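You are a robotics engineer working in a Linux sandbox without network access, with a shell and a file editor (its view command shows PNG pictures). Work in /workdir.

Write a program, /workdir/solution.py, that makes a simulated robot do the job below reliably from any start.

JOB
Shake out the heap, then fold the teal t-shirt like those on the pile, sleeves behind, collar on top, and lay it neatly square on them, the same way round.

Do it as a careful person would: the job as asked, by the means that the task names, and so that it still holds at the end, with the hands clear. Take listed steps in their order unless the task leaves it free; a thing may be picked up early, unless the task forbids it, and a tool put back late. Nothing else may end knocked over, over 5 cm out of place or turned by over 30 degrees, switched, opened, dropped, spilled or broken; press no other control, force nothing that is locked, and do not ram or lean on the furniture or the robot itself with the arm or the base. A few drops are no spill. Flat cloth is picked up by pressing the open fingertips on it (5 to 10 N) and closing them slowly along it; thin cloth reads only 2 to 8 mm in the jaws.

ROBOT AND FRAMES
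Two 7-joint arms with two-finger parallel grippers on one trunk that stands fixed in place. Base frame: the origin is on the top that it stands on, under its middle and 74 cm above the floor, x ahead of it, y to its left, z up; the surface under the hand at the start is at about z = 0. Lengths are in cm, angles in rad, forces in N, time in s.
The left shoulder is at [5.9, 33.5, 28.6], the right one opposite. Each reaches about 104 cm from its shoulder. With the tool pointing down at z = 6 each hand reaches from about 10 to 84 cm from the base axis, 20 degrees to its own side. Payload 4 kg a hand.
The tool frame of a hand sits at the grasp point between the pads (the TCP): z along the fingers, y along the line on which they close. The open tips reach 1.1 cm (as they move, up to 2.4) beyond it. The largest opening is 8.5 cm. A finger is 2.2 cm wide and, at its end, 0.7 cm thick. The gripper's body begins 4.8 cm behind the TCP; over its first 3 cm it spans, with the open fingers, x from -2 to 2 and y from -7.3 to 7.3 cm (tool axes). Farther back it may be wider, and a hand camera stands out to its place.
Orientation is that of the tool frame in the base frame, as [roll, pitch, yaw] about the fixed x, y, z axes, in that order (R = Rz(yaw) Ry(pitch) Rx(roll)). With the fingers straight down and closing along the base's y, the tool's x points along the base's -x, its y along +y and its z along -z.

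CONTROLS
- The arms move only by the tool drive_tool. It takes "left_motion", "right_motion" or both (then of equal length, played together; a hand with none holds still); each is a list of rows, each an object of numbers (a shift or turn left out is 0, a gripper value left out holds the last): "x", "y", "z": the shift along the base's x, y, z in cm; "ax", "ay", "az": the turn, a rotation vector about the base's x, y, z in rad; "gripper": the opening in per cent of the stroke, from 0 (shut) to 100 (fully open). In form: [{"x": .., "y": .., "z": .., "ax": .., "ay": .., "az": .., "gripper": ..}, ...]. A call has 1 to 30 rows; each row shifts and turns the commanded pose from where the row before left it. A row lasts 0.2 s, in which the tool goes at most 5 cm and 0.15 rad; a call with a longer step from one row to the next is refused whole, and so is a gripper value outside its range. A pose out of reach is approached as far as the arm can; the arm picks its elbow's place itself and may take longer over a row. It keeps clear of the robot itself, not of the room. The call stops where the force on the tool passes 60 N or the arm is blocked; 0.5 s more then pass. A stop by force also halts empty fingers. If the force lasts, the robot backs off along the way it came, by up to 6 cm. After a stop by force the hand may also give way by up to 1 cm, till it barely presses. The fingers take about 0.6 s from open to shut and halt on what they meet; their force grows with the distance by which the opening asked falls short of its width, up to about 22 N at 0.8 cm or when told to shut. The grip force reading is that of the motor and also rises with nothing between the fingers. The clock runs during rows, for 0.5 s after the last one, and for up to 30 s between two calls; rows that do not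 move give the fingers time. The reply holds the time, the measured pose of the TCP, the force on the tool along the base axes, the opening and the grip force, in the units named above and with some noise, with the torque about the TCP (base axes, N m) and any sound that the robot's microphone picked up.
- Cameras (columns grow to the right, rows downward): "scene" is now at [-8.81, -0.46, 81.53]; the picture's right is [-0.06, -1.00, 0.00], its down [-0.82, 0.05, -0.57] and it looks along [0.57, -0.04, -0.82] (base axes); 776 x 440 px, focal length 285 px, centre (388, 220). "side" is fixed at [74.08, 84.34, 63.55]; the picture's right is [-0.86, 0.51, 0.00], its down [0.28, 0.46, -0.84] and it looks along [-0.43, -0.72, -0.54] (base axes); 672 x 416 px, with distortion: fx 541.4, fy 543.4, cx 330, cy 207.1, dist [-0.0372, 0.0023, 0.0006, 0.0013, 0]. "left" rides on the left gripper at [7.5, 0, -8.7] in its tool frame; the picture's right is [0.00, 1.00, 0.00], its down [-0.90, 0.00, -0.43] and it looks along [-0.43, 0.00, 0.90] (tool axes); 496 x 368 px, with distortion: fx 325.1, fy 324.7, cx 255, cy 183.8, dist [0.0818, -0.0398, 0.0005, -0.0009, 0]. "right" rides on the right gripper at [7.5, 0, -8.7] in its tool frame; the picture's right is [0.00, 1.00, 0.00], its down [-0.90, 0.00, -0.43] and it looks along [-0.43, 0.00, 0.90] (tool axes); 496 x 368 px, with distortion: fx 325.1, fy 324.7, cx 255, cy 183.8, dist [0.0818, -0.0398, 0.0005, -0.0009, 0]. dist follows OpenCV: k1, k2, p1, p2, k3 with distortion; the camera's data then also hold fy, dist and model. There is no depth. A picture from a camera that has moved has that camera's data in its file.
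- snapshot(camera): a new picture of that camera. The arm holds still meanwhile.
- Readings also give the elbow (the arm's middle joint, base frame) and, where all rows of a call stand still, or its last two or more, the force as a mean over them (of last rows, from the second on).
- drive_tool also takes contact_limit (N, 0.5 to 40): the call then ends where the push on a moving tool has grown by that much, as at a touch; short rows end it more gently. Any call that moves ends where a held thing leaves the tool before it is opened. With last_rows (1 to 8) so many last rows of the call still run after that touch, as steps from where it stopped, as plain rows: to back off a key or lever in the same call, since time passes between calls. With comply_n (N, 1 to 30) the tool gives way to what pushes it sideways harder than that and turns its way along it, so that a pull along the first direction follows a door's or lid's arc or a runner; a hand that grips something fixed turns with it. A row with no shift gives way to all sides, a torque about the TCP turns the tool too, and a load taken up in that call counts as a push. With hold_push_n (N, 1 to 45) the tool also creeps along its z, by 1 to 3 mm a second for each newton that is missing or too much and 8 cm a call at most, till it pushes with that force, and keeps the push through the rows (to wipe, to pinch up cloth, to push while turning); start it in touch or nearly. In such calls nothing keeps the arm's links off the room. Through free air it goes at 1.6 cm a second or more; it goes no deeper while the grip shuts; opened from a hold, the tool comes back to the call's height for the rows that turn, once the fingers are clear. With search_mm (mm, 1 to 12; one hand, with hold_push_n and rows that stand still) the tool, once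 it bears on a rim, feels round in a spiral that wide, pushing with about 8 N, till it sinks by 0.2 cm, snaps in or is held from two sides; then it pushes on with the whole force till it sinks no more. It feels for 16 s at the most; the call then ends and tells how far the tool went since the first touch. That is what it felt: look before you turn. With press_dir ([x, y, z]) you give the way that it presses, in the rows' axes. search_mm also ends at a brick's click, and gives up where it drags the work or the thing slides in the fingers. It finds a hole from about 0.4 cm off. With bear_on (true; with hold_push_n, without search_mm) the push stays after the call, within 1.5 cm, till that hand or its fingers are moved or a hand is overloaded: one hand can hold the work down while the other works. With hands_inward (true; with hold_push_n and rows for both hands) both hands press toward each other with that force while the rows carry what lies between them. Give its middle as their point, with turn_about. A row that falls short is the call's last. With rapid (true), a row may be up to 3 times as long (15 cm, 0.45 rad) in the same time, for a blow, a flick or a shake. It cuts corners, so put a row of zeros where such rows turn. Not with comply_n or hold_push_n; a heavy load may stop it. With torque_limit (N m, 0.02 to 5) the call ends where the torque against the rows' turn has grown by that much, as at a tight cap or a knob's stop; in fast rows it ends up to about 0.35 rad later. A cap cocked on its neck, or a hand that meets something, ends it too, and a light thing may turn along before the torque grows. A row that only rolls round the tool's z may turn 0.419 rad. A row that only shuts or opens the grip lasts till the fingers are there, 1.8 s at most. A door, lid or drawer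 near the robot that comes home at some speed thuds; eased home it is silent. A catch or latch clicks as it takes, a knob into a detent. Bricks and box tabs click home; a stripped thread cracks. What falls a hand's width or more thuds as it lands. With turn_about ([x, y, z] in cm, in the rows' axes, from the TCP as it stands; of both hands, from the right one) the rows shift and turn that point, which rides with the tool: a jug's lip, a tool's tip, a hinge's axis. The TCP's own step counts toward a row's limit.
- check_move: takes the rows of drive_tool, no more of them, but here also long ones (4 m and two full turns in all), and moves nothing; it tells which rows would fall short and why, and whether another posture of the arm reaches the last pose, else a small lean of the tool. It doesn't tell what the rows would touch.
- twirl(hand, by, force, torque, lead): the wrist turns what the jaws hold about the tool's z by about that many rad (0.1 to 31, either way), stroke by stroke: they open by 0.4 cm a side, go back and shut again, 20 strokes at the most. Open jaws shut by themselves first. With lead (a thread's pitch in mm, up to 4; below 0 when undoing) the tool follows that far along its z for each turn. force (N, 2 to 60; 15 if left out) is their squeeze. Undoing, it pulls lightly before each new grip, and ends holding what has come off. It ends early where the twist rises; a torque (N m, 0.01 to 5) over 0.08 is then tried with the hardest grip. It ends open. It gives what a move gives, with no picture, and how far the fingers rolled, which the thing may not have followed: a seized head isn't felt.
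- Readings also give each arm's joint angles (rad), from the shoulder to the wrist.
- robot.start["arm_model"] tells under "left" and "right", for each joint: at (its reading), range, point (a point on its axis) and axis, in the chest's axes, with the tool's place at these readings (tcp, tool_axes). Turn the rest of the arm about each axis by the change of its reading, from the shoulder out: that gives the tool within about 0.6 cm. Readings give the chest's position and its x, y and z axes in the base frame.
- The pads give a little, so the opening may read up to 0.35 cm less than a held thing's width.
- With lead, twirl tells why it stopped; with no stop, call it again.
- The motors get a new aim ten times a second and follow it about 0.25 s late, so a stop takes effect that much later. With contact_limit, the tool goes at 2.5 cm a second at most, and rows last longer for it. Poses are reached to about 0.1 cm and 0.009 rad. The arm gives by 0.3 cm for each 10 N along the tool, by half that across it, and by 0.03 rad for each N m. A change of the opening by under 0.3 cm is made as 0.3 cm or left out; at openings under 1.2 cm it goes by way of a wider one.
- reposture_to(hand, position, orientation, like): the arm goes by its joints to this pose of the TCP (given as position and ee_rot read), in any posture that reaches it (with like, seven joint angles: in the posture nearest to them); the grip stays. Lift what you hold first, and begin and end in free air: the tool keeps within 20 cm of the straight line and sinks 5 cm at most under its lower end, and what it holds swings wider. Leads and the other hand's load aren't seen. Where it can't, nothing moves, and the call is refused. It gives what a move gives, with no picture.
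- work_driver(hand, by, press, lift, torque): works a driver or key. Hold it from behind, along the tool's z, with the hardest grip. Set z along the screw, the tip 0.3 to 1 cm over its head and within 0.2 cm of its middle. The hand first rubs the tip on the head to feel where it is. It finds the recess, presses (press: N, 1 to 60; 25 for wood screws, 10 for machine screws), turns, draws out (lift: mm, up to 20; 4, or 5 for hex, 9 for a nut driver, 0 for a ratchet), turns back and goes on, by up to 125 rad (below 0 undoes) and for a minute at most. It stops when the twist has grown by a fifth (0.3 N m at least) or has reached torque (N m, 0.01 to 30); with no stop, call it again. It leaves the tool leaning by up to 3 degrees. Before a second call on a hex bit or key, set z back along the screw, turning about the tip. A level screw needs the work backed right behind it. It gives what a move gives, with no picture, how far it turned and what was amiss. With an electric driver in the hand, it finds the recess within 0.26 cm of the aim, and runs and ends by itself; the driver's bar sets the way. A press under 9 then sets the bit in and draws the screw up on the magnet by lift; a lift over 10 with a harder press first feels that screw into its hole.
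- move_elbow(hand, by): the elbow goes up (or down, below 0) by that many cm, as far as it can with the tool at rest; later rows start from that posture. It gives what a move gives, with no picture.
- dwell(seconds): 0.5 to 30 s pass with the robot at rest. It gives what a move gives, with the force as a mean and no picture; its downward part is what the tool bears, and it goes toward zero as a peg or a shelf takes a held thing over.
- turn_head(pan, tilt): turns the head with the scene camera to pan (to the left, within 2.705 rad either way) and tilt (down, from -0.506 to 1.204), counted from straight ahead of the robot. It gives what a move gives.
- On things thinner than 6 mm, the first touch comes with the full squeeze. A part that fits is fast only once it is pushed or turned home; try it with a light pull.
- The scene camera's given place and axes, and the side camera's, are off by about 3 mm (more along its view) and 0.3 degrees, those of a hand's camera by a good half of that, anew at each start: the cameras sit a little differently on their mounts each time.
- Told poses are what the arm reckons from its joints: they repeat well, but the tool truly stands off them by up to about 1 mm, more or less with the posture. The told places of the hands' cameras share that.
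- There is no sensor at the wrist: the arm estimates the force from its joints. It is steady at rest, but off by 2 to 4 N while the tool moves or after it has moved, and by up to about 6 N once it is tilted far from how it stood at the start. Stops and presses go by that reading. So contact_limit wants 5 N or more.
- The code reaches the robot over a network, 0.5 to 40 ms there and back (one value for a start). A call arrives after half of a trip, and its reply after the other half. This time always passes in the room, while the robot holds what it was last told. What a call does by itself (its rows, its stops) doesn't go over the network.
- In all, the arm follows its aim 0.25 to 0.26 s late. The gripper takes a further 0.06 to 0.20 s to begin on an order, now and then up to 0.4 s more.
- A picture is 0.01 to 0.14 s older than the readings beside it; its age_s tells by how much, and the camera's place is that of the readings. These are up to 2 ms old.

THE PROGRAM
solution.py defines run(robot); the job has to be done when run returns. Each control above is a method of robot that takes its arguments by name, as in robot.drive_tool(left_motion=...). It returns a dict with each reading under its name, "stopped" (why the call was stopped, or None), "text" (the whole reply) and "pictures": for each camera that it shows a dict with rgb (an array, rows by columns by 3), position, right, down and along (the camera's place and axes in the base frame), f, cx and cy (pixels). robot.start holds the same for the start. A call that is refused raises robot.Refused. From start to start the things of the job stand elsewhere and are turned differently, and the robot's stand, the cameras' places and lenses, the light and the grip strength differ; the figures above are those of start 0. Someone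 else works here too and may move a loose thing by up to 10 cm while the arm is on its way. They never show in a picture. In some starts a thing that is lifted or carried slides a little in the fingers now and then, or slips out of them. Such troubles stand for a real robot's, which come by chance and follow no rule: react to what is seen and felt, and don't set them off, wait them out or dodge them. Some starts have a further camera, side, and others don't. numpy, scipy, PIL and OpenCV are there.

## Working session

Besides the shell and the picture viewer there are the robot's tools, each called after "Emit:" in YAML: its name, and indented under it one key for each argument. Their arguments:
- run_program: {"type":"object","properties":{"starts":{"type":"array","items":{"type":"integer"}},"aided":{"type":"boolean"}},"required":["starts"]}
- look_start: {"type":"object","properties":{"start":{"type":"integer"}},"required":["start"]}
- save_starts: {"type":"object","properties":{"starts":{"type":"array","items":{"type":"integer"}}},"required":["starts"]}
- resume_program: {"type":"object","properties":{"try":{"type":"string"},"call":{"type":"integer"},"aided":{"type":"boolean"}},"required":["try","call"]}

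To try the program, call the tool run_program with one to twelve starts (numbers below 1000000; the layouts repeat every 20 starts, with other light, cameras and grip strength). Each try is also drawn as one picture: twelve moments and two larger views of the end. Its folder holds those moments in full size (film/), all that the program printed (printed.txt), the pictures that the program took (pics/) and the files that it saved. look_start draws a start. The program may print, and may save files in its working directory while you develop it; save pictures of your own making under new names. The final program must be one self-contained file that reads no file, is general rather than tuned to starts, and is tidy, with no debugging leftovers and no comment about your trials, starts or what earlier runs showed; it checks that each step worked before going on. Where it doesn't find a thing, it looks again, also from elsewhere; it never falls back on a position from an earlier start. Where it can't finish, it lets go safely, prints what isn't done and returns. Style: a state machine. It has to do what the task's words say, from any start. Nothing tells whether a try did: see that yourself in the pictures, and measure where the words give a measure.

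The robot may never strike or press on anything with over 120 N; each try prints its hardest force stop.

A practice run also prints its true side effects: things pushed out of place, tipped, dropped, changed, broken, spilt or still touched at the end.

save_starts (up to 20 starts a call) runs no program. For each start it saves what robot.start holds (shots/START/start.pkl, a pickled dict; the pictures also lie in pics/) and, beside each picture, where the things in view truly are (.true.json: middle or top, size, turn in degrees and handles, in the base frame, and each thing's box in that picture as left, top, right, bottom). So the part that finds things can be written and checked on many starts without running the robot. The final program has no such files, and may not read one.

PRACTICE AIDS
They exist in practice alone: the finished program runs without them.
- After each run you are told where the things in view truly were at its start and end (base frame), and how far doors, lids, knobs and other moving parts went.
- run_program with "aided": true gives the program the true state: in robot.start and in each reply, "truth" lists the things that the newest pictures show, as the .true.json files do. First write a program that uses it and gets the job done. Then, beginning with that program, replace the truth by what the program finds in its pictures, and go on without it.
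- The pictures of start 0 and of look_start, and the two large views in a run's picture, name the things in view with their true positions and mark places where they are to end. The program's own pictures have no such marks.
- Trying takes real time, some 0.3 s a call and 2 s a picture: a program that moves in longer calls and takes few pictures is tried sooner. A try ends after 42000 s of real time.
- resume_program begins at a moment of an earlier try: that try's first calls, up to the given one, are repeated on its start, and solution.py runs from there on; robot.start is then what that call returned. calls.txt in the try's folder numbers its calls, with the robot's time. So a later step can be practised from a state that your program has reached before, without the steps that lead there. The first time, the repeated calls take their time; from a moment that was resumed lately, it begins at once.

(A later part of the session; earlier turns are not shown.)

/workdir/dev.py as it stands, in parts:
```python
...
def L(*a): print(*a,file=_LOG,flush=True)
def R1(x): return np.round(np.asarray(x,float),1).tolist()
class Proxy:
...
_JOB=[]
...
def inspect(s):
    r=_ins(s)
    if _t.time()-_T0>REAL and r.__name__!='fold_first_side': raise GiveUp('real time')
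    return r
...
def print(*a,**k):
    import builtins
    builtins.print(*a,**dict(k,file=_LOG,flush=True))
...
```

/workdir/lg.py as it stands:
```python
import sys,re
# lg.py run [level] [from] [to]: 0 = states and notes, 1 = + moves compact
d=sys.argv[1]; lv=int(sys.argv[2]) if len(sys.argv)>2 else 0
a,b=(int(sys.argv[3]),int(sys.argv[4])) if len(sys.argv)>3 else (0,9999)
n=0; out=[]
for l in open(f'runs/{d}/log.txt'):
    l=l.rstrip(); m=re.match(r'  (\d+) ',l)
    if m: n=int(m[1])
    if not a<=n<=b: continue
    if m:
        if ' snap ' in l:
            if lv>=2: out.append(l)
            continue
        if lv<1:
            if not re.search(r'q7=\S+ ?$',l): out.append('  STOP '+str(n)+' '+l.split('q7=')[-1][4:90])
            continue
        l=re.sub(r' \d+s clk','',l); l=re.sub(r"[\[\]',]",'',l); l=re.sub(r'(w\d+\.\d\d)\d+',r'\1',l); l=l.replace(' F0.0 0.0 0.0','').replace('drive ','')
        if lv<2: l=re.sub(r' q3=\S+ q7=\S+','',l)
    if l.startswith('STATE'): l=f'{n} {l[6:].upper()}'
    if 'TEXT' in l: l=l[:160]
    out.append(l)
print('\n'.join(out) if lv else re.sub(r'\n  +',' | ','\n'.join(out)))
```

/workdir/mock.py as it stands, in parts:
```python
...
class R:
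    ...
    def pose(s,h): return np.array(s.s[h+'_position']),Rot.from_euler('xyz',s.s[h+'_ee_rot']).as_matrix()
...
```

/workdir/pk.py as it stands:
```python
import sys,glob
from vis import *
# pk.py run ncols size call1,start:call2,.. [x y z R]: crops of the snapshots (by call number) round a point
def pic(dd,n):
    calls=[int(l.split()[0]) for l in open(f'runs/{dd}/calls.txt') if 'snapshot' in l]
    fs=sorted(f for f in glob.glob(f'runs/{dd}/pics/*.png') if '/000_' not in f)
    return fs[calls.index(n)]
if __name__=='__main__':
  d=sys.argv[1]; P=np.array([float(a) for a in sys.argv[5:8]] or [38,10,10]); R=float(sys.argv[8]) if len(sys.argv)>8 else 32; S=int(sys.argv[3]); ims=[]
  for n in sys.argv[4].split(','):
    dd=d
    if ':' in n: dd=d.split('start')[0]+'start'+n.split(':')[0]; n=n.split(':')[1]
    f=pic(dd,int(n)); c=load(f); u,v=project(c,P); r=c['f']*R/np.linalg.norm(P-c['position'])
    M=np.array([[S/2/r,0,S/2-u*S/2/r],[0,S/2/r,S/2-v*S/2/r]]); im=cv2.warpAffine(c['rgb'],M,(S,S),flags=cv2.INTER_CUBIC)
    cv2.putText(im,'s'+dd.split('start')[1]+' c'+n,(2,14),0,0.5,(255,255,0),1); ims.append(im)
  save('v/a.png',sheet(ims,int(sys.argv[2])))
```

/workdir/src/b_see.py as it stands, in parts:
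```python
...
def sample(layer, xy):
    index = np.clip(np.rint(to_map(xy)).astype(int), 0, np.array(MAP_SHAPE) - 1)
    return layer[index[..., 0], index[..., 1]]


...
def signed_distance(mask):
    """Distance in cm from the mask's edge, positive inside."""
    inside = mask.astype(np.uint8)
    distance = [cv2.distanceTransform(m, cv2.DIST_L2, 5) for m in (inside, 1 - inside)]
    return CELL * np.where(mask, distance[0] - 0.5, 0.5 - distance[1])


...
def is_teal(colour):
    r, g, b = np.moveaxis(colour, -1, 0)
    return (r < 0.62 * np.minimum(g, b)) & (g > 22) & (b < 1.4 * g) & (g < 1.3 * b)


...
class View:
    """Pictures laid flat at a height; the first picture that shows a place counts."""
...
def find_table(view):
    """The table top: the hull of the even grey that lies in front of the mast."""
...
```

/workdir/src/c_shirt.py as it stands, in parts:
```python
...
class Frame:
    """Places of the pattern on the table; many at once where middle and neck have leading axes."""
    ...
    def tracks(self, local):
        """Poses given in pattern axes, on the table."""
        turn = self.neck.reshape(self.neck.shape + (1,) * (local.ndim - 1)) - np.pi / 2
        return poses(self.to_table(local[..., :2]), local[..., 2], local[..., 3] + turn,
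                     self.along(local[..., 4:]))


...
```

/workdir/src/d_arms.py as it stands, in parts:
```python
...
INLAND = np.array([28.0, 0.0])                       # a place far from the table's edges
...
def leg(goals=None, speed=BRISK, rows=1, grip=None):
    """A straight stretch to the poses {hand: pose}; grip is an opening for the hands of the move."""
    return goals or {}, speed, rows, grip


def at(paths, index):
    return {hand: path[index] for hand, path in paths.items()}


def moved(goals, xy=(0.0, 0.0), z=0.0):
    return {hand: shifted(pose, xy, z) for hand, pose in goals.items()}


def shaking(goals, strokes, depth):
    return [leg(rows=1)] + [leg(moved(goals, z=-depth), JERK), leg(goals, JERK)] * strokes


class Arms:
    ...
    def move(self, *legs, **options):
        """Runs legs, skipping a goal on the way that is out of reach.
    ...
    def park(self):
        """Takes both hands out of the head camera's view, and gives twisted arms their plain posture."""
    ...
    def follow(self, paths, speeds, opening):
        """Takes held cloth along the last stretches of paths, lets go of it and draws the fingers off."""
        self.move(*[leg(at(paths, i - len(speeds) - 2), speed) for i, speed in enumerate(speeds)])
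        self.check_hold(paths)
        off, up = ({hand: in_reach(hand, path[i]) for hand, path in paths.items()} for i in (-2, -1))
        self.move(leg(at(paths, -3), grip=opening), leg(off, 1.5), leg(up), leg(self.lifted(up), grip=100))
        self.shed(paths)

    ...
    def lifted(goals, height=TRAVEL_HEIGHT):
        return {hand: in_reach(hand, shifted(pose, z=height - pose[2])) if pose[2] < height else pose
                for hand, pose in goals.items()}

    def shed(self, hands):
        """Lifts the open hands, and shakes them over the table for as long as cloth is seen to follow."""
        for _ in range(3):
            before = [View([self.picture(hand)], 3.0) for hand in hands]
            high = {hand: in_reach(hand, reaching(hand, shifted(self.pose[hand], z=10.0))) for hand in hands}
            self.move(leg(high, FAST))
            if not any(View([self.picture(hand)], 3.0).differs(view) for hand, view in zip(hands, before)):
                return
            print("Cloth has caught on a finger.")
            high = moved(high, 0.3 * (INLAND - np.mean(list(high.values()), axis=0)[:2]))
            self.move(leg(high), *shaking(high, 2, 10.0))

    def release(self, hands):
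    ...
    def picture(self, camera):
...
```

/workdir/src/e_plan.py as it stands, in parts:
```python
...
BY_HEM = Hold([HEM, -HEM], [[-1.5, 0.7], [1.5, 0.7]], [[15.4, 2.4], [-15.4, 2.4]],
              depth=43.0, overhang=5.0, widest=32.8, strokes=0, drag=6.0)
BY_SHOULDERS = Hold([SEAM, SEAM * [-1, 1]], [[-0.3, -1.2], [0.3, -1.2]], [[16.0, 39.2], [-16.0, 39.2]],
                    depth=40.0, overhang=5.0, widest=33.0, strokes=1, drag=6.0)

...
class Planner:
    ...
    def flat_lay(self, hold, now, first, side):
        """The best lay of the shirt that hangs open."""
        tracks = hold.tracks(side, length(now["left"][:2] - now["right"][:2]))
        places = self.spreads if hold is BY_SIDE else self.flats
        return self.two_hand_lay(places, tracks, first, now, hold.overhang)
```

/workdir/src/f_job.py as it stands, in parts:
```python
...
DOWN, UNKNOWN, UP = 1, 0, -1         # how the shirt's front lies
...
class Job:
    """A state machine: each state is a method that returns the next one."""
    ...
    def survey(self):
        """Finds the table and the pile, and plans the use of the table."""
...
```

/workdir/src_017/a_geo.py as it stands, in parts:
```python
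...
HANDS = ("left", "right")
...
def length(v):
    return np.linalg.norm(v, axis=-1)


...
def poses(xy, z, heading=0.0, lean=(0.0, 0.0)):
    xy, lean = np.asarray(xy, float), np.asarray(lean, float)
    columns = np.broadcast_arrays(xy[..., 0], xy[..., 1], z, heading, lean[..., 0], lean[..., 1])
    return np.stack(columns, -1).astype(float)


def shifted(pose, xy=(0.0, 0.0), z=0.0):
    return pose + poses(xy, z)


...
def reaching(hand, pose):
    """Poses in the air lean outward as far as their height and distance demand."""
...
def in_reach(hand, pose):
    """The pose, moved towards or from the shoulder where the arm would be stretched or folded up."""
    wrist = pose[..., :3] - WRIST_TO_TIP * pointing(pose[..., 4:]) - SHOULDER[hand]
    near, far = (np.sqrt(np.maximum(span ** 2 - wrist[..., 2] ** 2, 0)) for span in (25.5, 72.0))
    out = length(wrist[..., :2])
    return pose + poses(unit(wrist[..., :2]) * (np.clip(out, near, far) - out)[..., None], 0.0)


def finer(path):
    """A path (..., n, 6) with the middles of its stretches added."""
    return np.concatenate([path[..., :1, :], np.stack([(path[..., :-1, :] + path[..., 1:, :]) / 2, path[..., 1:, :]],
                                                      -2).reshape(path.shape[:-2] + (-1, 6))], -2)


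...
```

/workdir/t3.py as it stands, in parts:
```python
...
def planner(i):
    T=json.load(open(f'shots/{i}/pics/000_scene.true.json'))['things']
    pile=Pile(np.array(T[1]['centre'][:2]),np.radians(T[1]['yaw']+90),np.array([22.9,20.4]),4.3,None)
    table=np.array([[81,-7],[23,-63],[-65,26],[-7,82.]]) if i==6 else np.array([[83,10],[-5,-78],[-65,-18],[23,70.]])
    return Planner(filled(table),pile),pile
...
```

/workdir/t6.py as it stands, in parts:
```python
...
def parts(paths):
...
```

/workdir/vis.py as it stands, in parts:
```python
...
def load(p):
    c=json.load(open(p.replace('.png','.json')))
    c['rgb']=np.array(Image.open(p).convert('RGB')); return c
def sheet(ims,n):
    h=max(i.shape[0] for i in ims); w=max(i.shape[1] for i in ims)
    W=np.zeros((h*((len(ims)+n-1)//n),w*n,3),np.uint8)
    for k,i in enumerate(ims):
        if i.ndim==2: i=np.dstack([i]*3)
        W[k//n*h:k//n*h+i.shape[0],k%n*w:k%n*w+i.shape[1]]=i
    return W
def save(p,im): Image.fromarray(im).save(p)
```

```bash
cd /workdir && cat > t29.py <<'E'
from t6 import *
for i in (3,9):
    P,pile=planner(i)
    for hl,hr in((1,-1),(-1,1),(1,1),(-1,-1)):
        now={'left':reaching('left',poses((44,16.5),47,hl*np.pi/2)),'right':reaching('right',poses((44,-16.5),47,hr*np.pi/2))}
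        m,paths,b=max((P.flat_lay(BY_SHOULDERS,now,'left',side) for side in(1,-1)),key=lambda x:x[0])
        print(i,hl,hr,round(m,1),P.flats[1][b].round(1),P.flats[0].middle[b],np.degrees(P.flats[0].neck[b]),{h:(p[0,:3].round().tolist(),p[-3,:2].round().tolist()) for h,p in paths.items()},parts({h:finer(p) for h,p in paths.items()}))
E
python t29.py
```

```text
3 1 -1 -4.7 -4.3 [41.  5.] 205.0 {'left': ([61.0, 33.0, 45.0], [19.0, 13.0]), 'right': ([75.0, 3.0, 45.0], [33.0, -17.0])} {'lnear': [44.3, 43.9, 43.5, 31.3, 19.8, 9.8, 2.1, 1.0, 0.1, 0.7, 1.4, 2.9, 4.6], 'lroll': [14.0, 14.0, 14.0, 12.4, 10.1, 7.0, 2.4, 1.0, -0.6, -0.9, -1.2, -1.3, -1.3]}
3 -1 1 -1.5 -1.3 [39.  1.] 130.0 {'left': ([71.0, -11.0, 45.0], [41.0, 24.0]), 'right': ([46.0, -32.0, 45.0], [16.0, 3.0])} {}
3 1 1 -1.5 -1.3 [39.  1.] 130.0 {'left': ([71.0, -11.0, 45.0], [41.0, 24.0]), 'right': ([46.0, -32.0, 45.0], [16.0, 3.0])} {}
3 -1 -1 -4.2 -2.1 [37.  3.] 110.0 {'left': ([32.0, -31.0, 45.0], [16.0, 13.0]), 'right': ([63.0, -19.0, 45.0], [47.0, 24.0])} {'lnear': [43.2, 44.2, 45.3, 37.0, 28.6, 16.3, 4.4, 1.7, -1.1, -1.3, -1.4, -0.2, 1.3], 'arms': [-2.7, -3.6, -4.4, -2.5, -2.8, 2.8, 7.3, 7.7, 7.8, 7.6, 7.4, 7.2, 6.2]}
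9 1 -1 -5.3 -4.0 [39.  7.] 210.00000000000003 {'left': ([57.0, 36.0, 45.0], [17.0, 13.0]), 'right': ([73.0, 8.0, 45.0], [33.0, -15.0])} {'lnear': [43.2, 42.7, 42.2, 29.0, 16.6, 6.9, -0.1, -0.8, -1.2, -0.5, 0.2, 1.7, 3.5], 'lroll': [13.8, 13.8, 13.8, 11.9, 9.3, 5.5, 0.0, -1.6, -3.3, -3.6, -3.9, -3.9, -3.9]}
9 -1 1 -0.6 -0.4 [39.  1.] 135.0 {'left': ([72.0, -8.0, 45.0], [39.0, 24.0]), 'right': ([48.0, -32.0, 45.0], [16.0, 1.0])} {}
9 1 1 -0.6 -0.4 [39.  1.] 135.0 {'left': ([72.0, -8.0, 45.0], [39.0, 24.0]), 'right': ([48.0, -32.0, 45.0], [16.0, 1.0])} {}
9 -1 -1 -3.6 -3.6 [39.  1.] 220.0 {'left': ([51.0, 33.0, 45.0], [16.0, 3.0]), 'right': ([72.0, 8.0, 45.0], [37.0, -22.0])} {}
```

```bash
cd /workdir && grep -E "^ *6[2-8] " runs/019_start25/calls.txt | cut -c1-300; cat mk.sh; ./mk.sh dev.py && (timeout 550 python mock.py 3 1 > /dev/null 2>m1.err; tail -3 m1.err; python lg.py mock_3_1 | cut -c1-170 | head -30)
```

```text
62 108.3 s drive_tool
63 108.3 s snapshot
64 108.4 s snapshot
65 111.3 s drive_tool
66 111.3 s snapshot
67 111.4 s snapshot
68 114.3 s drive_tool
#!/bin/sh
# ./mk.sh [dev file]  -> solution.py
cat src/*.py $1 > solution.py
VARIANT {}
0 SURVEY | pile [29.0, 39.9] collar -48.0 [24.9, 22.0] top 4.6 emblem [-3.3, 0.1]
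7 INSPECT | shirt area 374 long 32.8
10 SHAKE
23 INSPECT | shirt area 368 long 50.3
26 STRETCH | hang ease 3.5 | STOP 33 contact | lay -0.0 [33.0, 13.0] 135.0
48 INSPECT | shirt area 681 long 48.1
51 SHAKE
64 INSPECT | shirt area 586 long 50.9
67 STRETCH | hang ease 4.2 | STOP 74 contact | lay -0.0 [33.0, 13.0] 135.0
89 INSPECT | shirt area 1070 long 51.8 | fits ['c9.03 o0.63 e47', 'c9.13 o0.62 e49'] [45.2, 1.8] 45.5 | fits ['c1.69 o0.84 e27', 'c1.79 o0.86 e10', 'c3.20 o0.78 e36', 'c3
92 SPREAD | hang ease 4.3 | STOP 99 contact | first r side 1 -4.2 | first r side -1 0.8 | lay 0.8 [39.0, 3.0] 130.0
115 INSPECT | shirt area 1333 long 53.1 | fits ['c4.55 o0.78 e8', 'c6.16 o0.73 e42'] [40.0, 3.6] 123.0 | fits ['c1.32 o0.88 e7', 'c1.34 o0.88 e6', 'c1.74 o0.88 e8', 'c1.7
118 SMOOTH | hang ease 5.3 | STOP 125 contact | first l side -1 -8.1 | first l side 1 -1.8 | lay -1.8 [41.0, 1.0] 135.0
141 INSPECT | shirt area 1492 long 52.0 | fits ['c2.39 o0.88 e11', 'c4.35 o0.80 e44'] [43.0, 1.8] 129.9
144 SPREAD | hang ease 2.2 | STOP 151 contact | first r side -1 0.8 | first r side 1 -3.0 | lay 0.8 [37.0, 1.0] 130.0
167 INSPECT | shirt area 1153 long 50.9 | fits ['c6.57 o0.71 e11', 'c7.57 o0.68 e41'] [33.8, 5.2] 128.7 | fits ['c0.75 o0.91 e12', 'c0.77 o0.91 e12', 'c2.47 o0.82 e33', '
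170 SMOOTH | hang ease 5.3 | STOP 177 contact | first l side 1 -1.9 | first l side -1 -7.7 | lay -1.9 [41.0, 1.0] 135.0
193 INSPECT | shirt area 1461 long 50.6 | fits ['c2.58 o0.87 e9', 'c4.38 o0.80 e45'] [40.7, 0.8] 136.4 | flat? True w 31.7 hem 1.3 [42.8, 43.4, 43.5, 43.0] cr 0.0 m [6.7,
196 FOLD_FIRST_SIDE | shirt area 1438 long 50.1 | sides [16.5, 16.7, 16.8, 17.2, 18.1, 21.7, 19.8] [-14.1, -17.1, -17.0, -16.8, -16.6, -18.8, -13.4] ends [[0.6, 0.7, 1.2,
210 FOLD_SECOND_SIDE | shirt area 1123 long 47.4 | sides [10.1, 11.6, 11.5, 11.5, 11.7, 11.3, 11.4] [-12.5, -15.8, -15.7, -15.4, -15.2, -17.6, -12.4] ends [[1.1, 0.9, 0.7
224 FOLD_HALF | shirt area 958 long 47.1 | sides [8.9, 12.1, 12.1, 11.5, 11.5, 11.1, 10.3] [-11.9, -11.6, -11.3, -11.7, -11.9, -11.2, -9.8] ends [[0.9, 1.2, 0.2, 0.2, 1.7
238 STACK | shirt area 562 long 32.0 | shirt area 560 long 31.8 | sides [0.0, 0.0, 0.0, 0.0, 12.3, 11.8, 11.2] [0.0, 0.0, 0.0, 0.0, -12.1, -11.4, -10.9] ends [[21.8, 21.5
262 CHECK_STACK | pile [29.2, 39.9] collar -52.0 [25.1, 25.2] top 5.2 emblem [-2.0, 0.6]
266 INSPECT | emblem off [1.1, -0.7]
GIVEUP the shirt is not on the table
END survey inspect shake inspect stretch inspect shake inspect stretch inspect spread inspect smooth inspect spread inspect smooth inspect fold_first_side fold_second_sid
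```

```bash
cd /workdir && cat > snag.py <<'E'

MODE=0
def run(robot):
    job=Job(Proxy(robot)); _JOB.append(job); A=job.arms
    span=length(A.pose['left'][:2]-A.pose['right'][:2])
    tr=Frame([39.,1.],np.radians(130)).tracks(BY_HEM.tracks(1,32.5))
    paths={}
    for i,h in enumerate(HANDS):
        t=tr[i].copy(); t[:,3]=A.pose[h][3]; t[:,:2]+=A.pose[h][:2]-t[-3,:2]; paths[h]=reaching(h,t); A.pose[h]=paths[h][-3].copy(); L(h,R1(paths[h][-3:]))
    off, up = ({hand: in_reach(hand, path[i]) for hand, path in paths.items()} for i in (-2, -1))
    try:
        if MODE==0: A.move(leg(at(paths, -3), grip=45), leg(off, 1.5), leg(up), leg(A.lifted(up), grip=100))
        A.shed(paths)
        A.park(); A.picture('scene')
    except Exception: L(_tb.format_exc())
E
./mk.sh "dev.py snag.py"
```

```text
(no output)
```

Emit:
resume_program:
  try: "019_start25"
  call: 62
  aided: true

```text
start 25: the program ran to its end; ended at 121 s after 13 calls; force stops 0; side effects: none; picture: runs/020_start25/film.png
truly, at the start (base frame, cm): teal t-shirt middle [37.6, 4.1, 3.7], its own corners (two of the hem, then the upper outer ends) [[43.3, 0.2, 0.2], [38.0, 1.2, 0.2], [29.2, 11.2, 0.1], [43.1, 7.6, 0.5]], the middle of its top edge [35.5, 7.1, 5.7], 16% lying open; folded teal t-shirt middle [27.7, 41.2, 3.9], turned -131.0 degrees; folded teal t-shirt middle [28.4, 40.4, 1.8], turned -132.0 degrees; shirt board middle [27.2, 41.2, 0.4], turned -132.0 degrees
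truly, at the end (base frame, cm): teal t-shirt middle [39.1, -9.8, 0.5], its own corners (two of the hem, then the upper outer ends) [[60.6, -16.9, -5.1], [45.0, -30.4, -7.8], [15.4, -19.2, 0.8], [47.1, 15.9, 0.2]], the middle of its top edge [24.1, 4.0, 0.3], 77% lying open; folded teal t-shirt middle [27.7, 41.2, 3.9], turned -131.0 degrees; folded teal t-shirt middle [28.4, 40.4, 1.8], turned -132.0 degrees; shirt board middle [27.2, 41.2, 0.4], turned -132.0 degrees
```

```bash
cd /workdir && python lg.py 020_start25 2 | cut -c1-230; cat runs/020_start25/calls.txt | tail -15; ls runs/020_start25/pics | tail -20
```

```text
left [[64.6, -4.2, 1.0, 0.7, 0.0, 0.0], [64.5, -5.6, 2.5, 0.7, -0.0, -0.1], [63.7, -6.2, 8.5, 0.7, -0.0, -0.1]]
right [[39.8, -25.3, 1.0, 0.7, 0.0, 0.0], [41.2, -25.4, 2.5, 0.7, 0.0, 0.0], [41.9, -24.8, 8.5, 0.7, 0.0, 0.0]]
  1 111.5 7  l63.6 -6.1 18.2 w8.52 F1.4 -0.4 0.2 q3=0.3 q7=-1.2 r42.0 -24.8 18.4 w8.52 F1.8 0.9 1.4 q3=0.3 q7=0.6
  2 snap left [[65.4, -12.5, 0.5], [44.3, -29.5, 17.8], [13.0, -13.3, 0.9], [45.6, 20.9, 0.2]] neck [22.6, 9.1, 0.2] open 0.84 top 18.4
  3 snap right [[65.4, -12.5, 0.5], [44.3, -29.5, 17.8], [13.0, -13.3, 0.9], [45.6, 20.9, 0.2]] neck [22.6, 9.1, 0.2] open 0.84 top 18.4
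  4 112.6 2 rapid l63.3 -6.0 28.1 w8.52 F0.6 -0.1 -1.6 q3=0.3 q7=-1.2 r41.9 -24.8 28.4 w8.52 F2.9 0.6 1.3 q3=0.3 q7=0.5
  5 snap left [[61.3, -17.7, -4.6], [43.6, -29.0, -6.2], [15.4, -19.2, 0.8], [47.1, 15.9, 0.2]] neck [24.1, 4.0, 0.3] open 0.77 top 4.1
Cloth has caught on a finger.
  6 116.1 7 rapid l55.9 -1.4 28.0 w8.52 F-0.9 -0.8 0.2 q3=0.4 q7=-1.1 r34.5 -20.2 28.5 w8.52 F2.0 0.6 -0.1 q3=0.2 q7=0.3
  7 snap left [[60.6, -16.9, -5.1], [45.0, -30.4, -7.8], [15.4, -19.2, 0.8], [47.1, 15.9, 0.2]] neck [24.1, 4.0, 0.3] open 0.77 top 4.0
  8 snap right [[60.6, -16.9, -5.1], [45.0, -30.4, -7.8], [15.4, -19.2, 0.8], [47.1, 15.9, 0.2]] neck [24.1, 4.0, 0.3] open 0.77 top 4.0
  9 117.4 2 rapid l55.9 -1.3 38.1 w8.52 F0.7 -0.7 0.6 q3=0.4 q7=-1.2 r34.5 -20.1 38.5 w8.52 F1.4 1.0 0.3 q3=0.2 q7=0.3
  10 snap left [[60.6, -16.9, -5.1], [45.0, -30.4, -7.8], [15.4, -19.2, 0.8], [47.1, 15.9, 0.2]] neck [24.1, 4.0, 0.3] open 0.77 top 4.0
  11 snap right [[60.6, -16.9, -5.1], [45.0, -30.4, -7.8], [15.4, -19.2, 0.8], [47.1, 15.9, 0.2]] neck [24.1, 4.0, 0.3] open 0.77 top 4.0
  12 120.7 7 rapid l42.1 43.9 30.2 w8.52 F-0.2 -0.8 -0.1 q3=0.5 q7=0.4 r42.0 -44.0 30.5 w8.52 F0.6 -0.7 2.3 q3=0.6 q7=0.4
  13 snap scene [[60.6, -16.9, -5.1], [45.0, -30.4, -7.8], [15.4, -19.2, 0.8], [47.1, 15.9, 0.2]] neck [24.1, 4.0, 0.3] open 0.77 top 4.0
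61 104.6 s snapshot
62 108.3 s drive_tool
63 111.5 s drive_tool
64 111.5 s snapshot
65 111.6 s snapshot
66 112.6 s drive_tool
67 112.6 s snapshot
68 116.1 s drive_tool
69 116.1 s snapshot
70 116.2 s snapshot
71 117.4 s drive_tool
72 117.4 s snapshot
73 117.5 s snapshot
74 120.7 s drive_tool
75 120.7 s snapshot
078_left.json
078_left.png
079_right.json
079_right.png
081_left.json
081_left.png
084_left.json
084_left.png
085_right.json
085_right.png
087_left.json
087_left.png
088_right.json
088_right.png
090_scene.json
090_scene.png
```

```bash
cd /workdir && python - <<'E'
def sub(f,a,b):
    s=open(f).read(); assert s.count(a)==1,(f,a[:50],s.count(a)); open(f,'w').write(s.replace(a,b))
D='src/d_arms.py'
sub(D,'''def shaking(goals''','''def inland(goals, rise):
    """The poses raised and drawn in from the table's edge, so that no cloth is dragged over it."""
    shift = 0.25 * (INLAND - np.mean(list(goals.values()), axis=0)[:2])
    return {hand: in_reach(hand, reaching(hand, pose)) for hand, pose in moved(goals, shift, rise).items()}


def shaking(goals''')
sub(D,'leg(up), leg(self.lifted(up), grip=100))','leg(up), leg(inland(up, 8.0), grip=100))')
sub(D,'''            high = {hand: in_reach(hand, reaching(hand, shifted(self.pose[hand], z=10.0))) for hand in hands}
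''','''            high = inland({hand: self.pose[hand] for hand in hands}, 10.0)
''')
sub(D,'''            high = moved(high, 0.3 * (INLAND - np.mean(list(high.values()), axis=0)[:2]))
            self.move(leg(high), *shaking(high, 2, 10.0))
''','''            self.move(*shaking(high, 2, 10.0))
''')
sub(D,'shakes them over the table for','shakes them for')
s=open('snag.py').read()
s=s.replace("leg(A.lifted(up), grip=100))","leg(inland(up,8.0), grip=100))").replace("        A.park(); A.picture('scene')\n","""        job.history=['survey']; job.survey(); job.grips=[np.zeros(2)]*2; job.face=DOWN; job.hold=BY_HEM
        job.lies_flat_=job.lies_flat; job.lies_flat=lambda s:False
        job.history+=['inspect']; st=job.inspect(); job.lies_flat=job.lies_flat_; job.resume=job.inspect
        job.history+=[st.__name__]; st(); job.history+=['inspect']; L('NEXT',job.inspect().__name__)
""")
open('snag.py','w').write(s)
E
./mk.sh "dev.py snag.py"; python -c "import solution"
```

```text
(no output)
```

Emit:
resume_program:
  try: "019_start25"
  call: 62
  aided: true

```text
start 25: the program ran to its end; ended at 172 s after 39 calls; force stops 0; side effects: none; picture: runs/021_start25/film.png
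truly, at the start (base frame, cm): teal t-shirt middle [37.6, 4.1, 3.7], its own corners (two of the hem, then the upper outer ends) [[43.3, 0.2, 0.2], [38.0, 1.2, 0.2], [29.2, 11.2, 0.1], [43.1, 7.6, 0.5]], the middle of its top edge [35.5, 7.1, 5.7], 16% lying open; folded teal t-shirt middle [27.7, 41.2, 3.9], turned -131.0 degrees; folded teal t-shirt middle [28.4, 40.4, 1.8], turned -132.0 degrees; shirt board middle [27.2, 41.2, 0.4], turned -132.0 degrees
truly, at the end (base frame, cm): teal t-shirt middle [38.1, -1.5, 0.3], its own corners (two of the hem, then the upper outer ends) [[68.6, -6.5, 1.3], [44.6, -31.7, 0.3], [12.3, -12.4, 0.2], [47.5, 25.0, 0.7]], the middle of its top edge [22.5, 12.7, 0.2], 96% lying open; folded teal t-shirt middle [27.7, 41.2, 3.9], turned -131.0 degrees; folded teal t-shirt middle [28.4, 40.4, 1.8], turned -132.0 degrees; shirt board middle [27.2, 41.2, 0.4], turned -132.0 degrees
```

```bash
cd /workdir && python lg.py 021_start25 0 | cut -c1-420; python - <<'E'
from vis import *
import glob,pickle
from pk import pic
ims=[]
for f in sorted(glob.glob('runs/021_start25/view_*')):
    v=pickle.load(open(f,'rb')); im=np.ascontiguousarray(v['colour'][60:400,130:470][::-1,::-1]); ims.append(cv2.resize(im,(400,400)))
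for f in sorted(glob.glob('runs/021_start25/pics/*_s*.png'))[-8:-1]:
    c=load(f); im=c['rgb']; h,w=im.shape[:2]; x=(w-h)//2-(110 if 'side' in f else 0); ims.append(cv2.resize(im[:,x:x+h],(400,400)))
save('v/a.png',sheet(ims,5))
E
```

```text
left [[64.6, -4.2, 1.0, 0.7, 0.0, 0.0], [64.5, -5.6, 2.5, 0.7, -0.0, -0.1], [63.7, -6.2, 8.5, 0.7, -0.0, -0.1]]
right [[39.8, -25.3, 1.0, 0.7, 0.0, 0.0], [41.2, -25.4, 2.5, 0.7, 0.0, 0.0], [41.9, -24.8, 8.5, 0.7, 0.0, 0.0]]
Cloth has caught on a finger.
11 SURVEY | pile [27.9, 41.4] collar -41.0 [22.6, 20.3] top 4.1 emblem [-2.7, 0.8]
18 INSPECT | emblem off [-0.4, -0.4] | shirt area 1496 long 52.0 | fits ['c2.01 o0.88 e8', 'c4.45 o0.79 e54'] [35.3, -2.0] 124.6
21 LOOSEN | hang ease 3.1 | first l side 1 -1.1 | first l side -1 -9.2 | lay -1.1 [39.0, -1.0] 135.0
36 INSPECT | shirt area 1795 long 57.3 | fits ['c0.82 o0.92 e4', 'c5.89 o0.76 e53'] [39.8, -1.8] 135.8 | flat? True w 35.4 hem 0.7 [46.3, 47.8, 46.5, 45.6] cr 0.0 m [10.7, 7.0, -0.3, 1.3, 12.4]
NEXT fold_first_side
```

View /workdir/v/a.png

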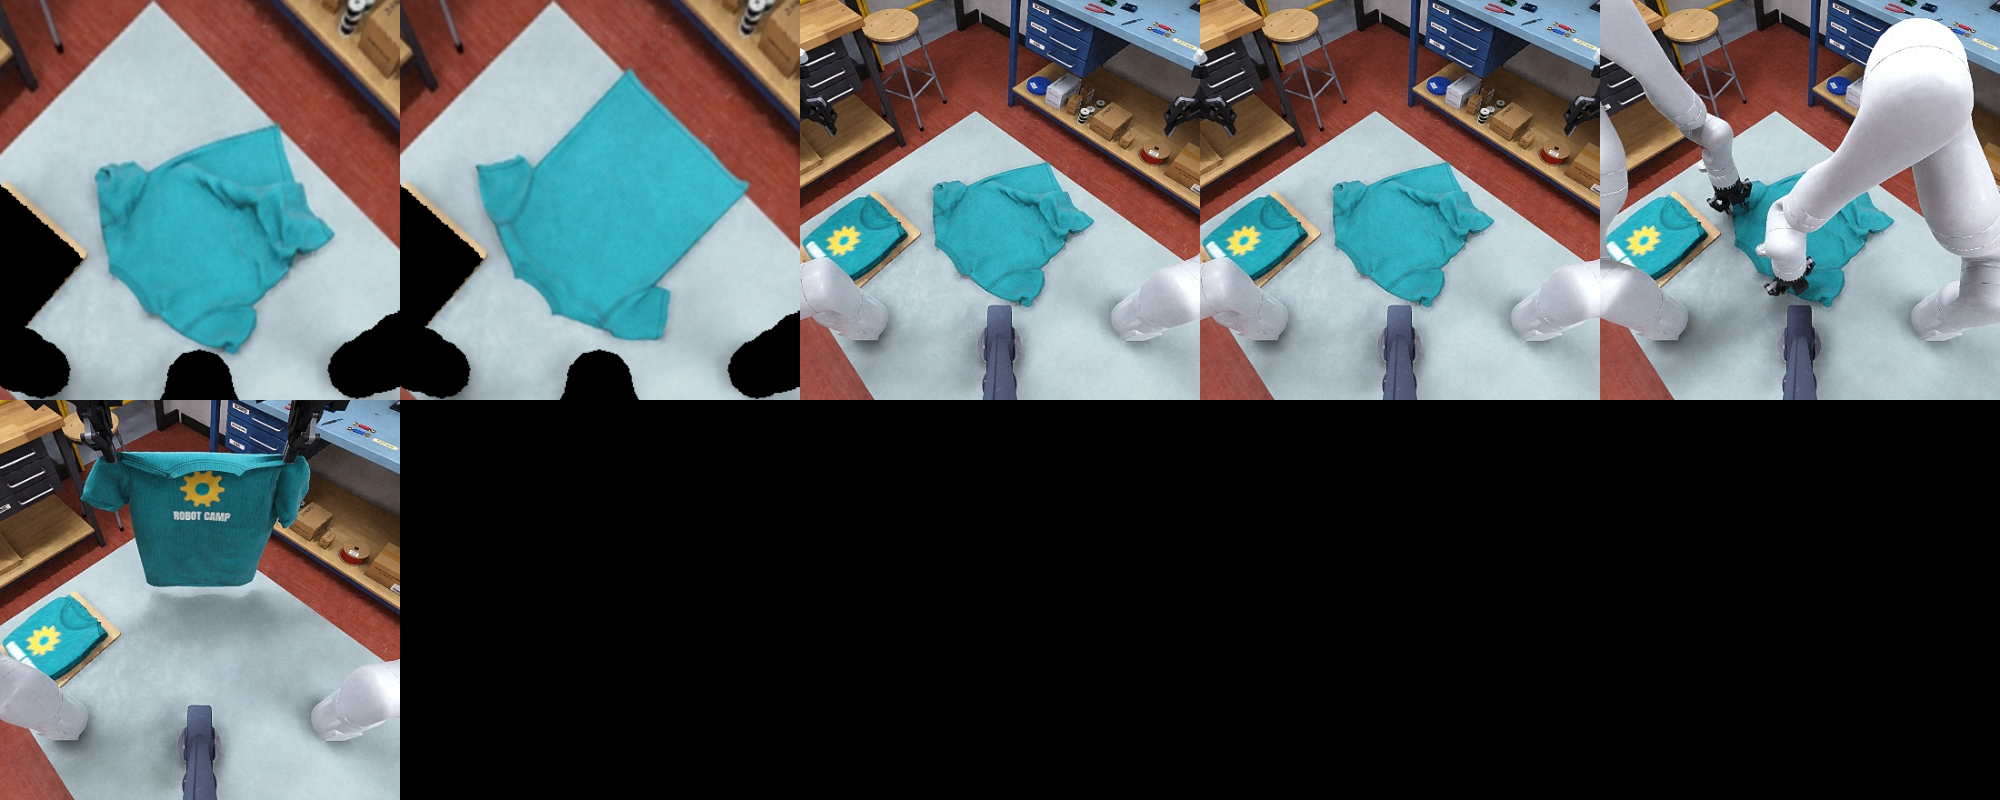

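```bash
cd /workdir && cat > t30.py <<'E'
from t3 import *
import glob,pickle
for d in sorted(glob.glob('runs/019_start*')+glob.glob('runs/015_start*')+['runs/021_start25']):
    fs=sorted(glob.glob(d+'/view_*')); k=[i for i,f in enumerate(fs) if 'first_side' in f] or ([len(fs)] if '021' in d else [])
    if not k: continue
    v0=pickle.load(open(fs[0],'rb')); V=View([],0); V.colour=v0['colour']+1.; V.seen=v0['seen']; V.teal=is_teal(V.colour)&V.seen
    sd=signed_distance(find_table(V)); T=pickle.load(open(fs[k[0]-1],'rb'))['T']
    c=np.array(T['own_corners'])[:2,:2]; print(d[6:],sample(sd,c).round(1),round(length(c.mean(0)-np.array(T['neck'][:2])),1),end=' | ')
E
python t30.py; echo; cat t18.py; python t17.py 6
```

```text
15_start14 [0.9 2.9] 45.6 | 15_start15 [2.7 4.8] 47.1 | 15_start16 [-0.4  2. ] 45.9 | 15_start17 [4.1 4.1] 44.9 | 15_start2 [2.9 2.3] 45.2 | 15_start3 [-0.2  5.7] 47.1 | 15_start4 [2.2 4.8] 46.0 | 15_start8 [4.1 3. ] 46.4 | 19_start20 [2.  5.5] 45.7 | 19_start21 [1.8 3.4] 47.9 | 19_start27 [1.6 4.3] 46.4 | 19_start29 [ 7.9 12.1] 44.5 | 19_start30 [1.1 3.9] 45.1 | 19_start31 [0.9 4.6] 45.7 | 19_start32 [1.1 1.5] 46.6 | 19_start33 [0.4 3.4] 46.6 | 19_start39 [12.   3.4] 46.1 | 21_start25 [-0.4 -1.5] 46.6 | 
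from t17 import *
i=int(sys.argv[1]); P,pile=planner(i); ims=[]
def report(name,places,r,poly,over=0):
    m,paths,b=r; f=Frame(places[0].middle[b],places[0].neck[b]); pts=f.to_table(dotted(poly))
    tr=np.array([paths[h] for h in HANDS])
    print(name,round(m,1),f.middle,round(np.degrees(f.neck)),'place',places[1][b].round(1),'room',sample(P.room,pts).min().round(1),'clear',P.clear(tr).round(1),'ends',[paths[h][[0,-3],:2].round().tolist() for h in HANDS],parts({h:p[[0,2,4]] for h,p in paths.items()}))
    ims.append(draw(P,pile,[(f.to_table(poly),(255,0,0))]+[(paths[h][:-2,:2],c) for h,c in zip(HANDS,((255,0,255),(0,0,255)))])[60:400,100:500])
def nows(half,z):
    for hl in (90,-90):
        for hr in (90,-90): yield {'left':reaching('left',poses((44,half),z,np.radians(hl))),'right':reaching('right',poses((44,-half),z,np.radians(hr)))}
report('sheet',P.sheets,max((P.sheet_lay(n) for n in nows(27,44)),key=lambda r:r[0]),SHEET)
for hold,name,places in ((BY_SIDE,'S',P.spreads),(BY_HEM,'H',P.flats)):
    for first in HANDS:
        for side in (1,-1):
            if hold is BY_HEM and first=='right': continue
            report(f'{name} {first} {side}',places,max((P.flat_lay(hold,n,first,side) for n in nows(hold.span/2,hold.depth+7)),key=lambda r:r[0]),PATTERN)
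f=P.best_flat
for name,tr in (('F1',side_fold_tracks(1)),('F2',side_fold_tracks(-1)),('F3',half_fold_tracks())):
    m,paths=max((both_hands(f.tracks(tr[:,[0,3,6]]),h) for h in HANDS),key=lambda w:w[0]); print(name,m.round(1),'clear',P.clear(f.tracks(tr)).round(1),parts(paths))
m,paths=P.stacking(f,(22,22),19.5); print('stack',m.round(1),parts(paths))
from PIL import Image
ims+=[ims[0]*0]*(-len(ims)%4); Image.fromarray(np.vstack([np.hstack(ims[k:k+4]) for k in range(0,len(ims),4)])).save('v/a.png')
6 best merits lanes,sheets,flats,spreads [np.float64(-0.2), np.float64(-4.1), np.float64(-5.1), np.float64(-0.7)] fold [ 1.1 -3.2  1.   1.2 10.8] [35. 11.] 50.0 right
  lane left [  9. -13.  59.] [49. 27.] 4.0
  lane right [18. 12. 59.] [ 33. -43.] 3.0
```

```bash
cd /workdir && sed -i 's/\[\[16.0, 39.2\], \[-16.0, 39.2\]\]/[[16.0, 41.8], [-16.0, 41.8]]/; s/depth=40.0, overhang=5.0, widest=33.0, strokes=1, drag=6.0/depth=42.0, overhang=5.0, widest=33.0, strokes=1, drag=5.0/' src/e_plan.py && sed -i "s/(BY_HEM,'H',P.flats)):/(BY_HEM,'H',P.flats),(BY_SHOULDERS,'N',P.flats)):/; s/if hold is BY_HEM and first/if hold is not BY_SIDE and first/" t18.py && python t18.py 6 | cut -c1-330
```

```text
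sheet -4.7 [15. 13.] 150 place -4.1 room -1.0 clear 14.5 ends [[[61.0, 17.0], [28.0, 36.0]], [[34.0, -29.0], [2.0, -10.0]]] {'rnear': [27.2, 3.6, -0.7], 'rout': [11.6, 1.0, 6.1], 'rmast': [25.3, 20.9, -1.8], 'lnear': [43.5, 21.2, -1.0]}
S left 1 -4.2 [27.  7.] 320 place -3.4 room -5.1 clear 0.9 ends [[[39.0, 45.0], [1.0, 9.0]], [[67.0, 16.0], [29.0, -20.0]]] {'lnear': [38.3, 7.9, 0.4], 'lout': [10.7, -1.8, 7.2], 'lmast': [25.4, 25.4, -1.4]}
S left -1 -6.2 [29.  9.] 320 place -3.7 room -4.6 clear 1.3 ends [[[-7.0, -9.0], [22.0, 34.0]], [[27.0, -31.0], [56.0, 12.0]]] {'lnear': [41.1, 11.1, -7.3], 'lout': [17.5, 4.2, -0.8], 'lmast': [-3.1, 9.3, 26.9], 'rout': [-5.0, 24.6, 50.2]}
S right 1 -3.5 [27. 19.] 50 place -1.5 room -2.9 clear 10.3 ends [[[18.0, 59.0], [54.0, 21.0]], [[-11.0, 31.0], [25.0, -7.0]]] {'rmast': [-1.9, 5.1, 14.3], 'arms': [-2.6, 6.4, 24.3]}
S right -1 -2.4 [33. 15.] 50 place -1.9 room -4.3 clear 18.2 ends [[[73.0, 13.0], [30.0, 42.0]], [[51.0, -21.0], [8.0, 8.0]]] {'rmast': [25.6, 23.8, 0.5]}
H left 1 -7.1 [27.  5.] 60 place -6.2 room -5.6 clear 1.1 ends [[[55.0, 22.0], [30.0, -21.0]], [[28.0, 37.0], [3.0, -5.0]]] {'rmast': [14.4, 11.4, -4.0], 'arms': [-3.6, -4.3, 7.7]}
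H left -1 -5.4 [35. 11.] 50 place -5.1 room -3.4 clear -0.3 ends [[[41.0, 43.0], [10.0, 5.0]], [[65.0, 23.0], [34.0, -15.0]]] {'lmast': [25.6, 25.4, 0.1]}
N left 1 -7.1 [27.  5.] 60 place -6.2 room -5.6 clear 0.2 ends [[[27.0, -27.0], [50.0, 13.0]], [[-1.0, -11.0], [23.0, 29.0]]] {'arms': [9.5, 1.1, -4.7]}
N left -1 -5.3 [35. 11.] 50 place -5.1 room -3.4 clear 5.7 ends [[[5.0, -0.0], [35.0, 36.0]], [[29.0, -21.0], [59.0, 15.0]]] {}
F1 6.8 clear 0.1 {}
F2 -3.2 clear 8.6 {'lmast': [-1.1, 2.8, 5.1], 'arms': [-2.9, -0.1, 0.5]}
F3 1.0 clear 7.2 {}
stack -0.7 {'arms': [1.4, 1.4, 1.4, 1.4, 1.4, 1.4, -0.5, 1.4, 1.4, 1.4, 1.4, 1.4, 1.4, 1.4]}
```

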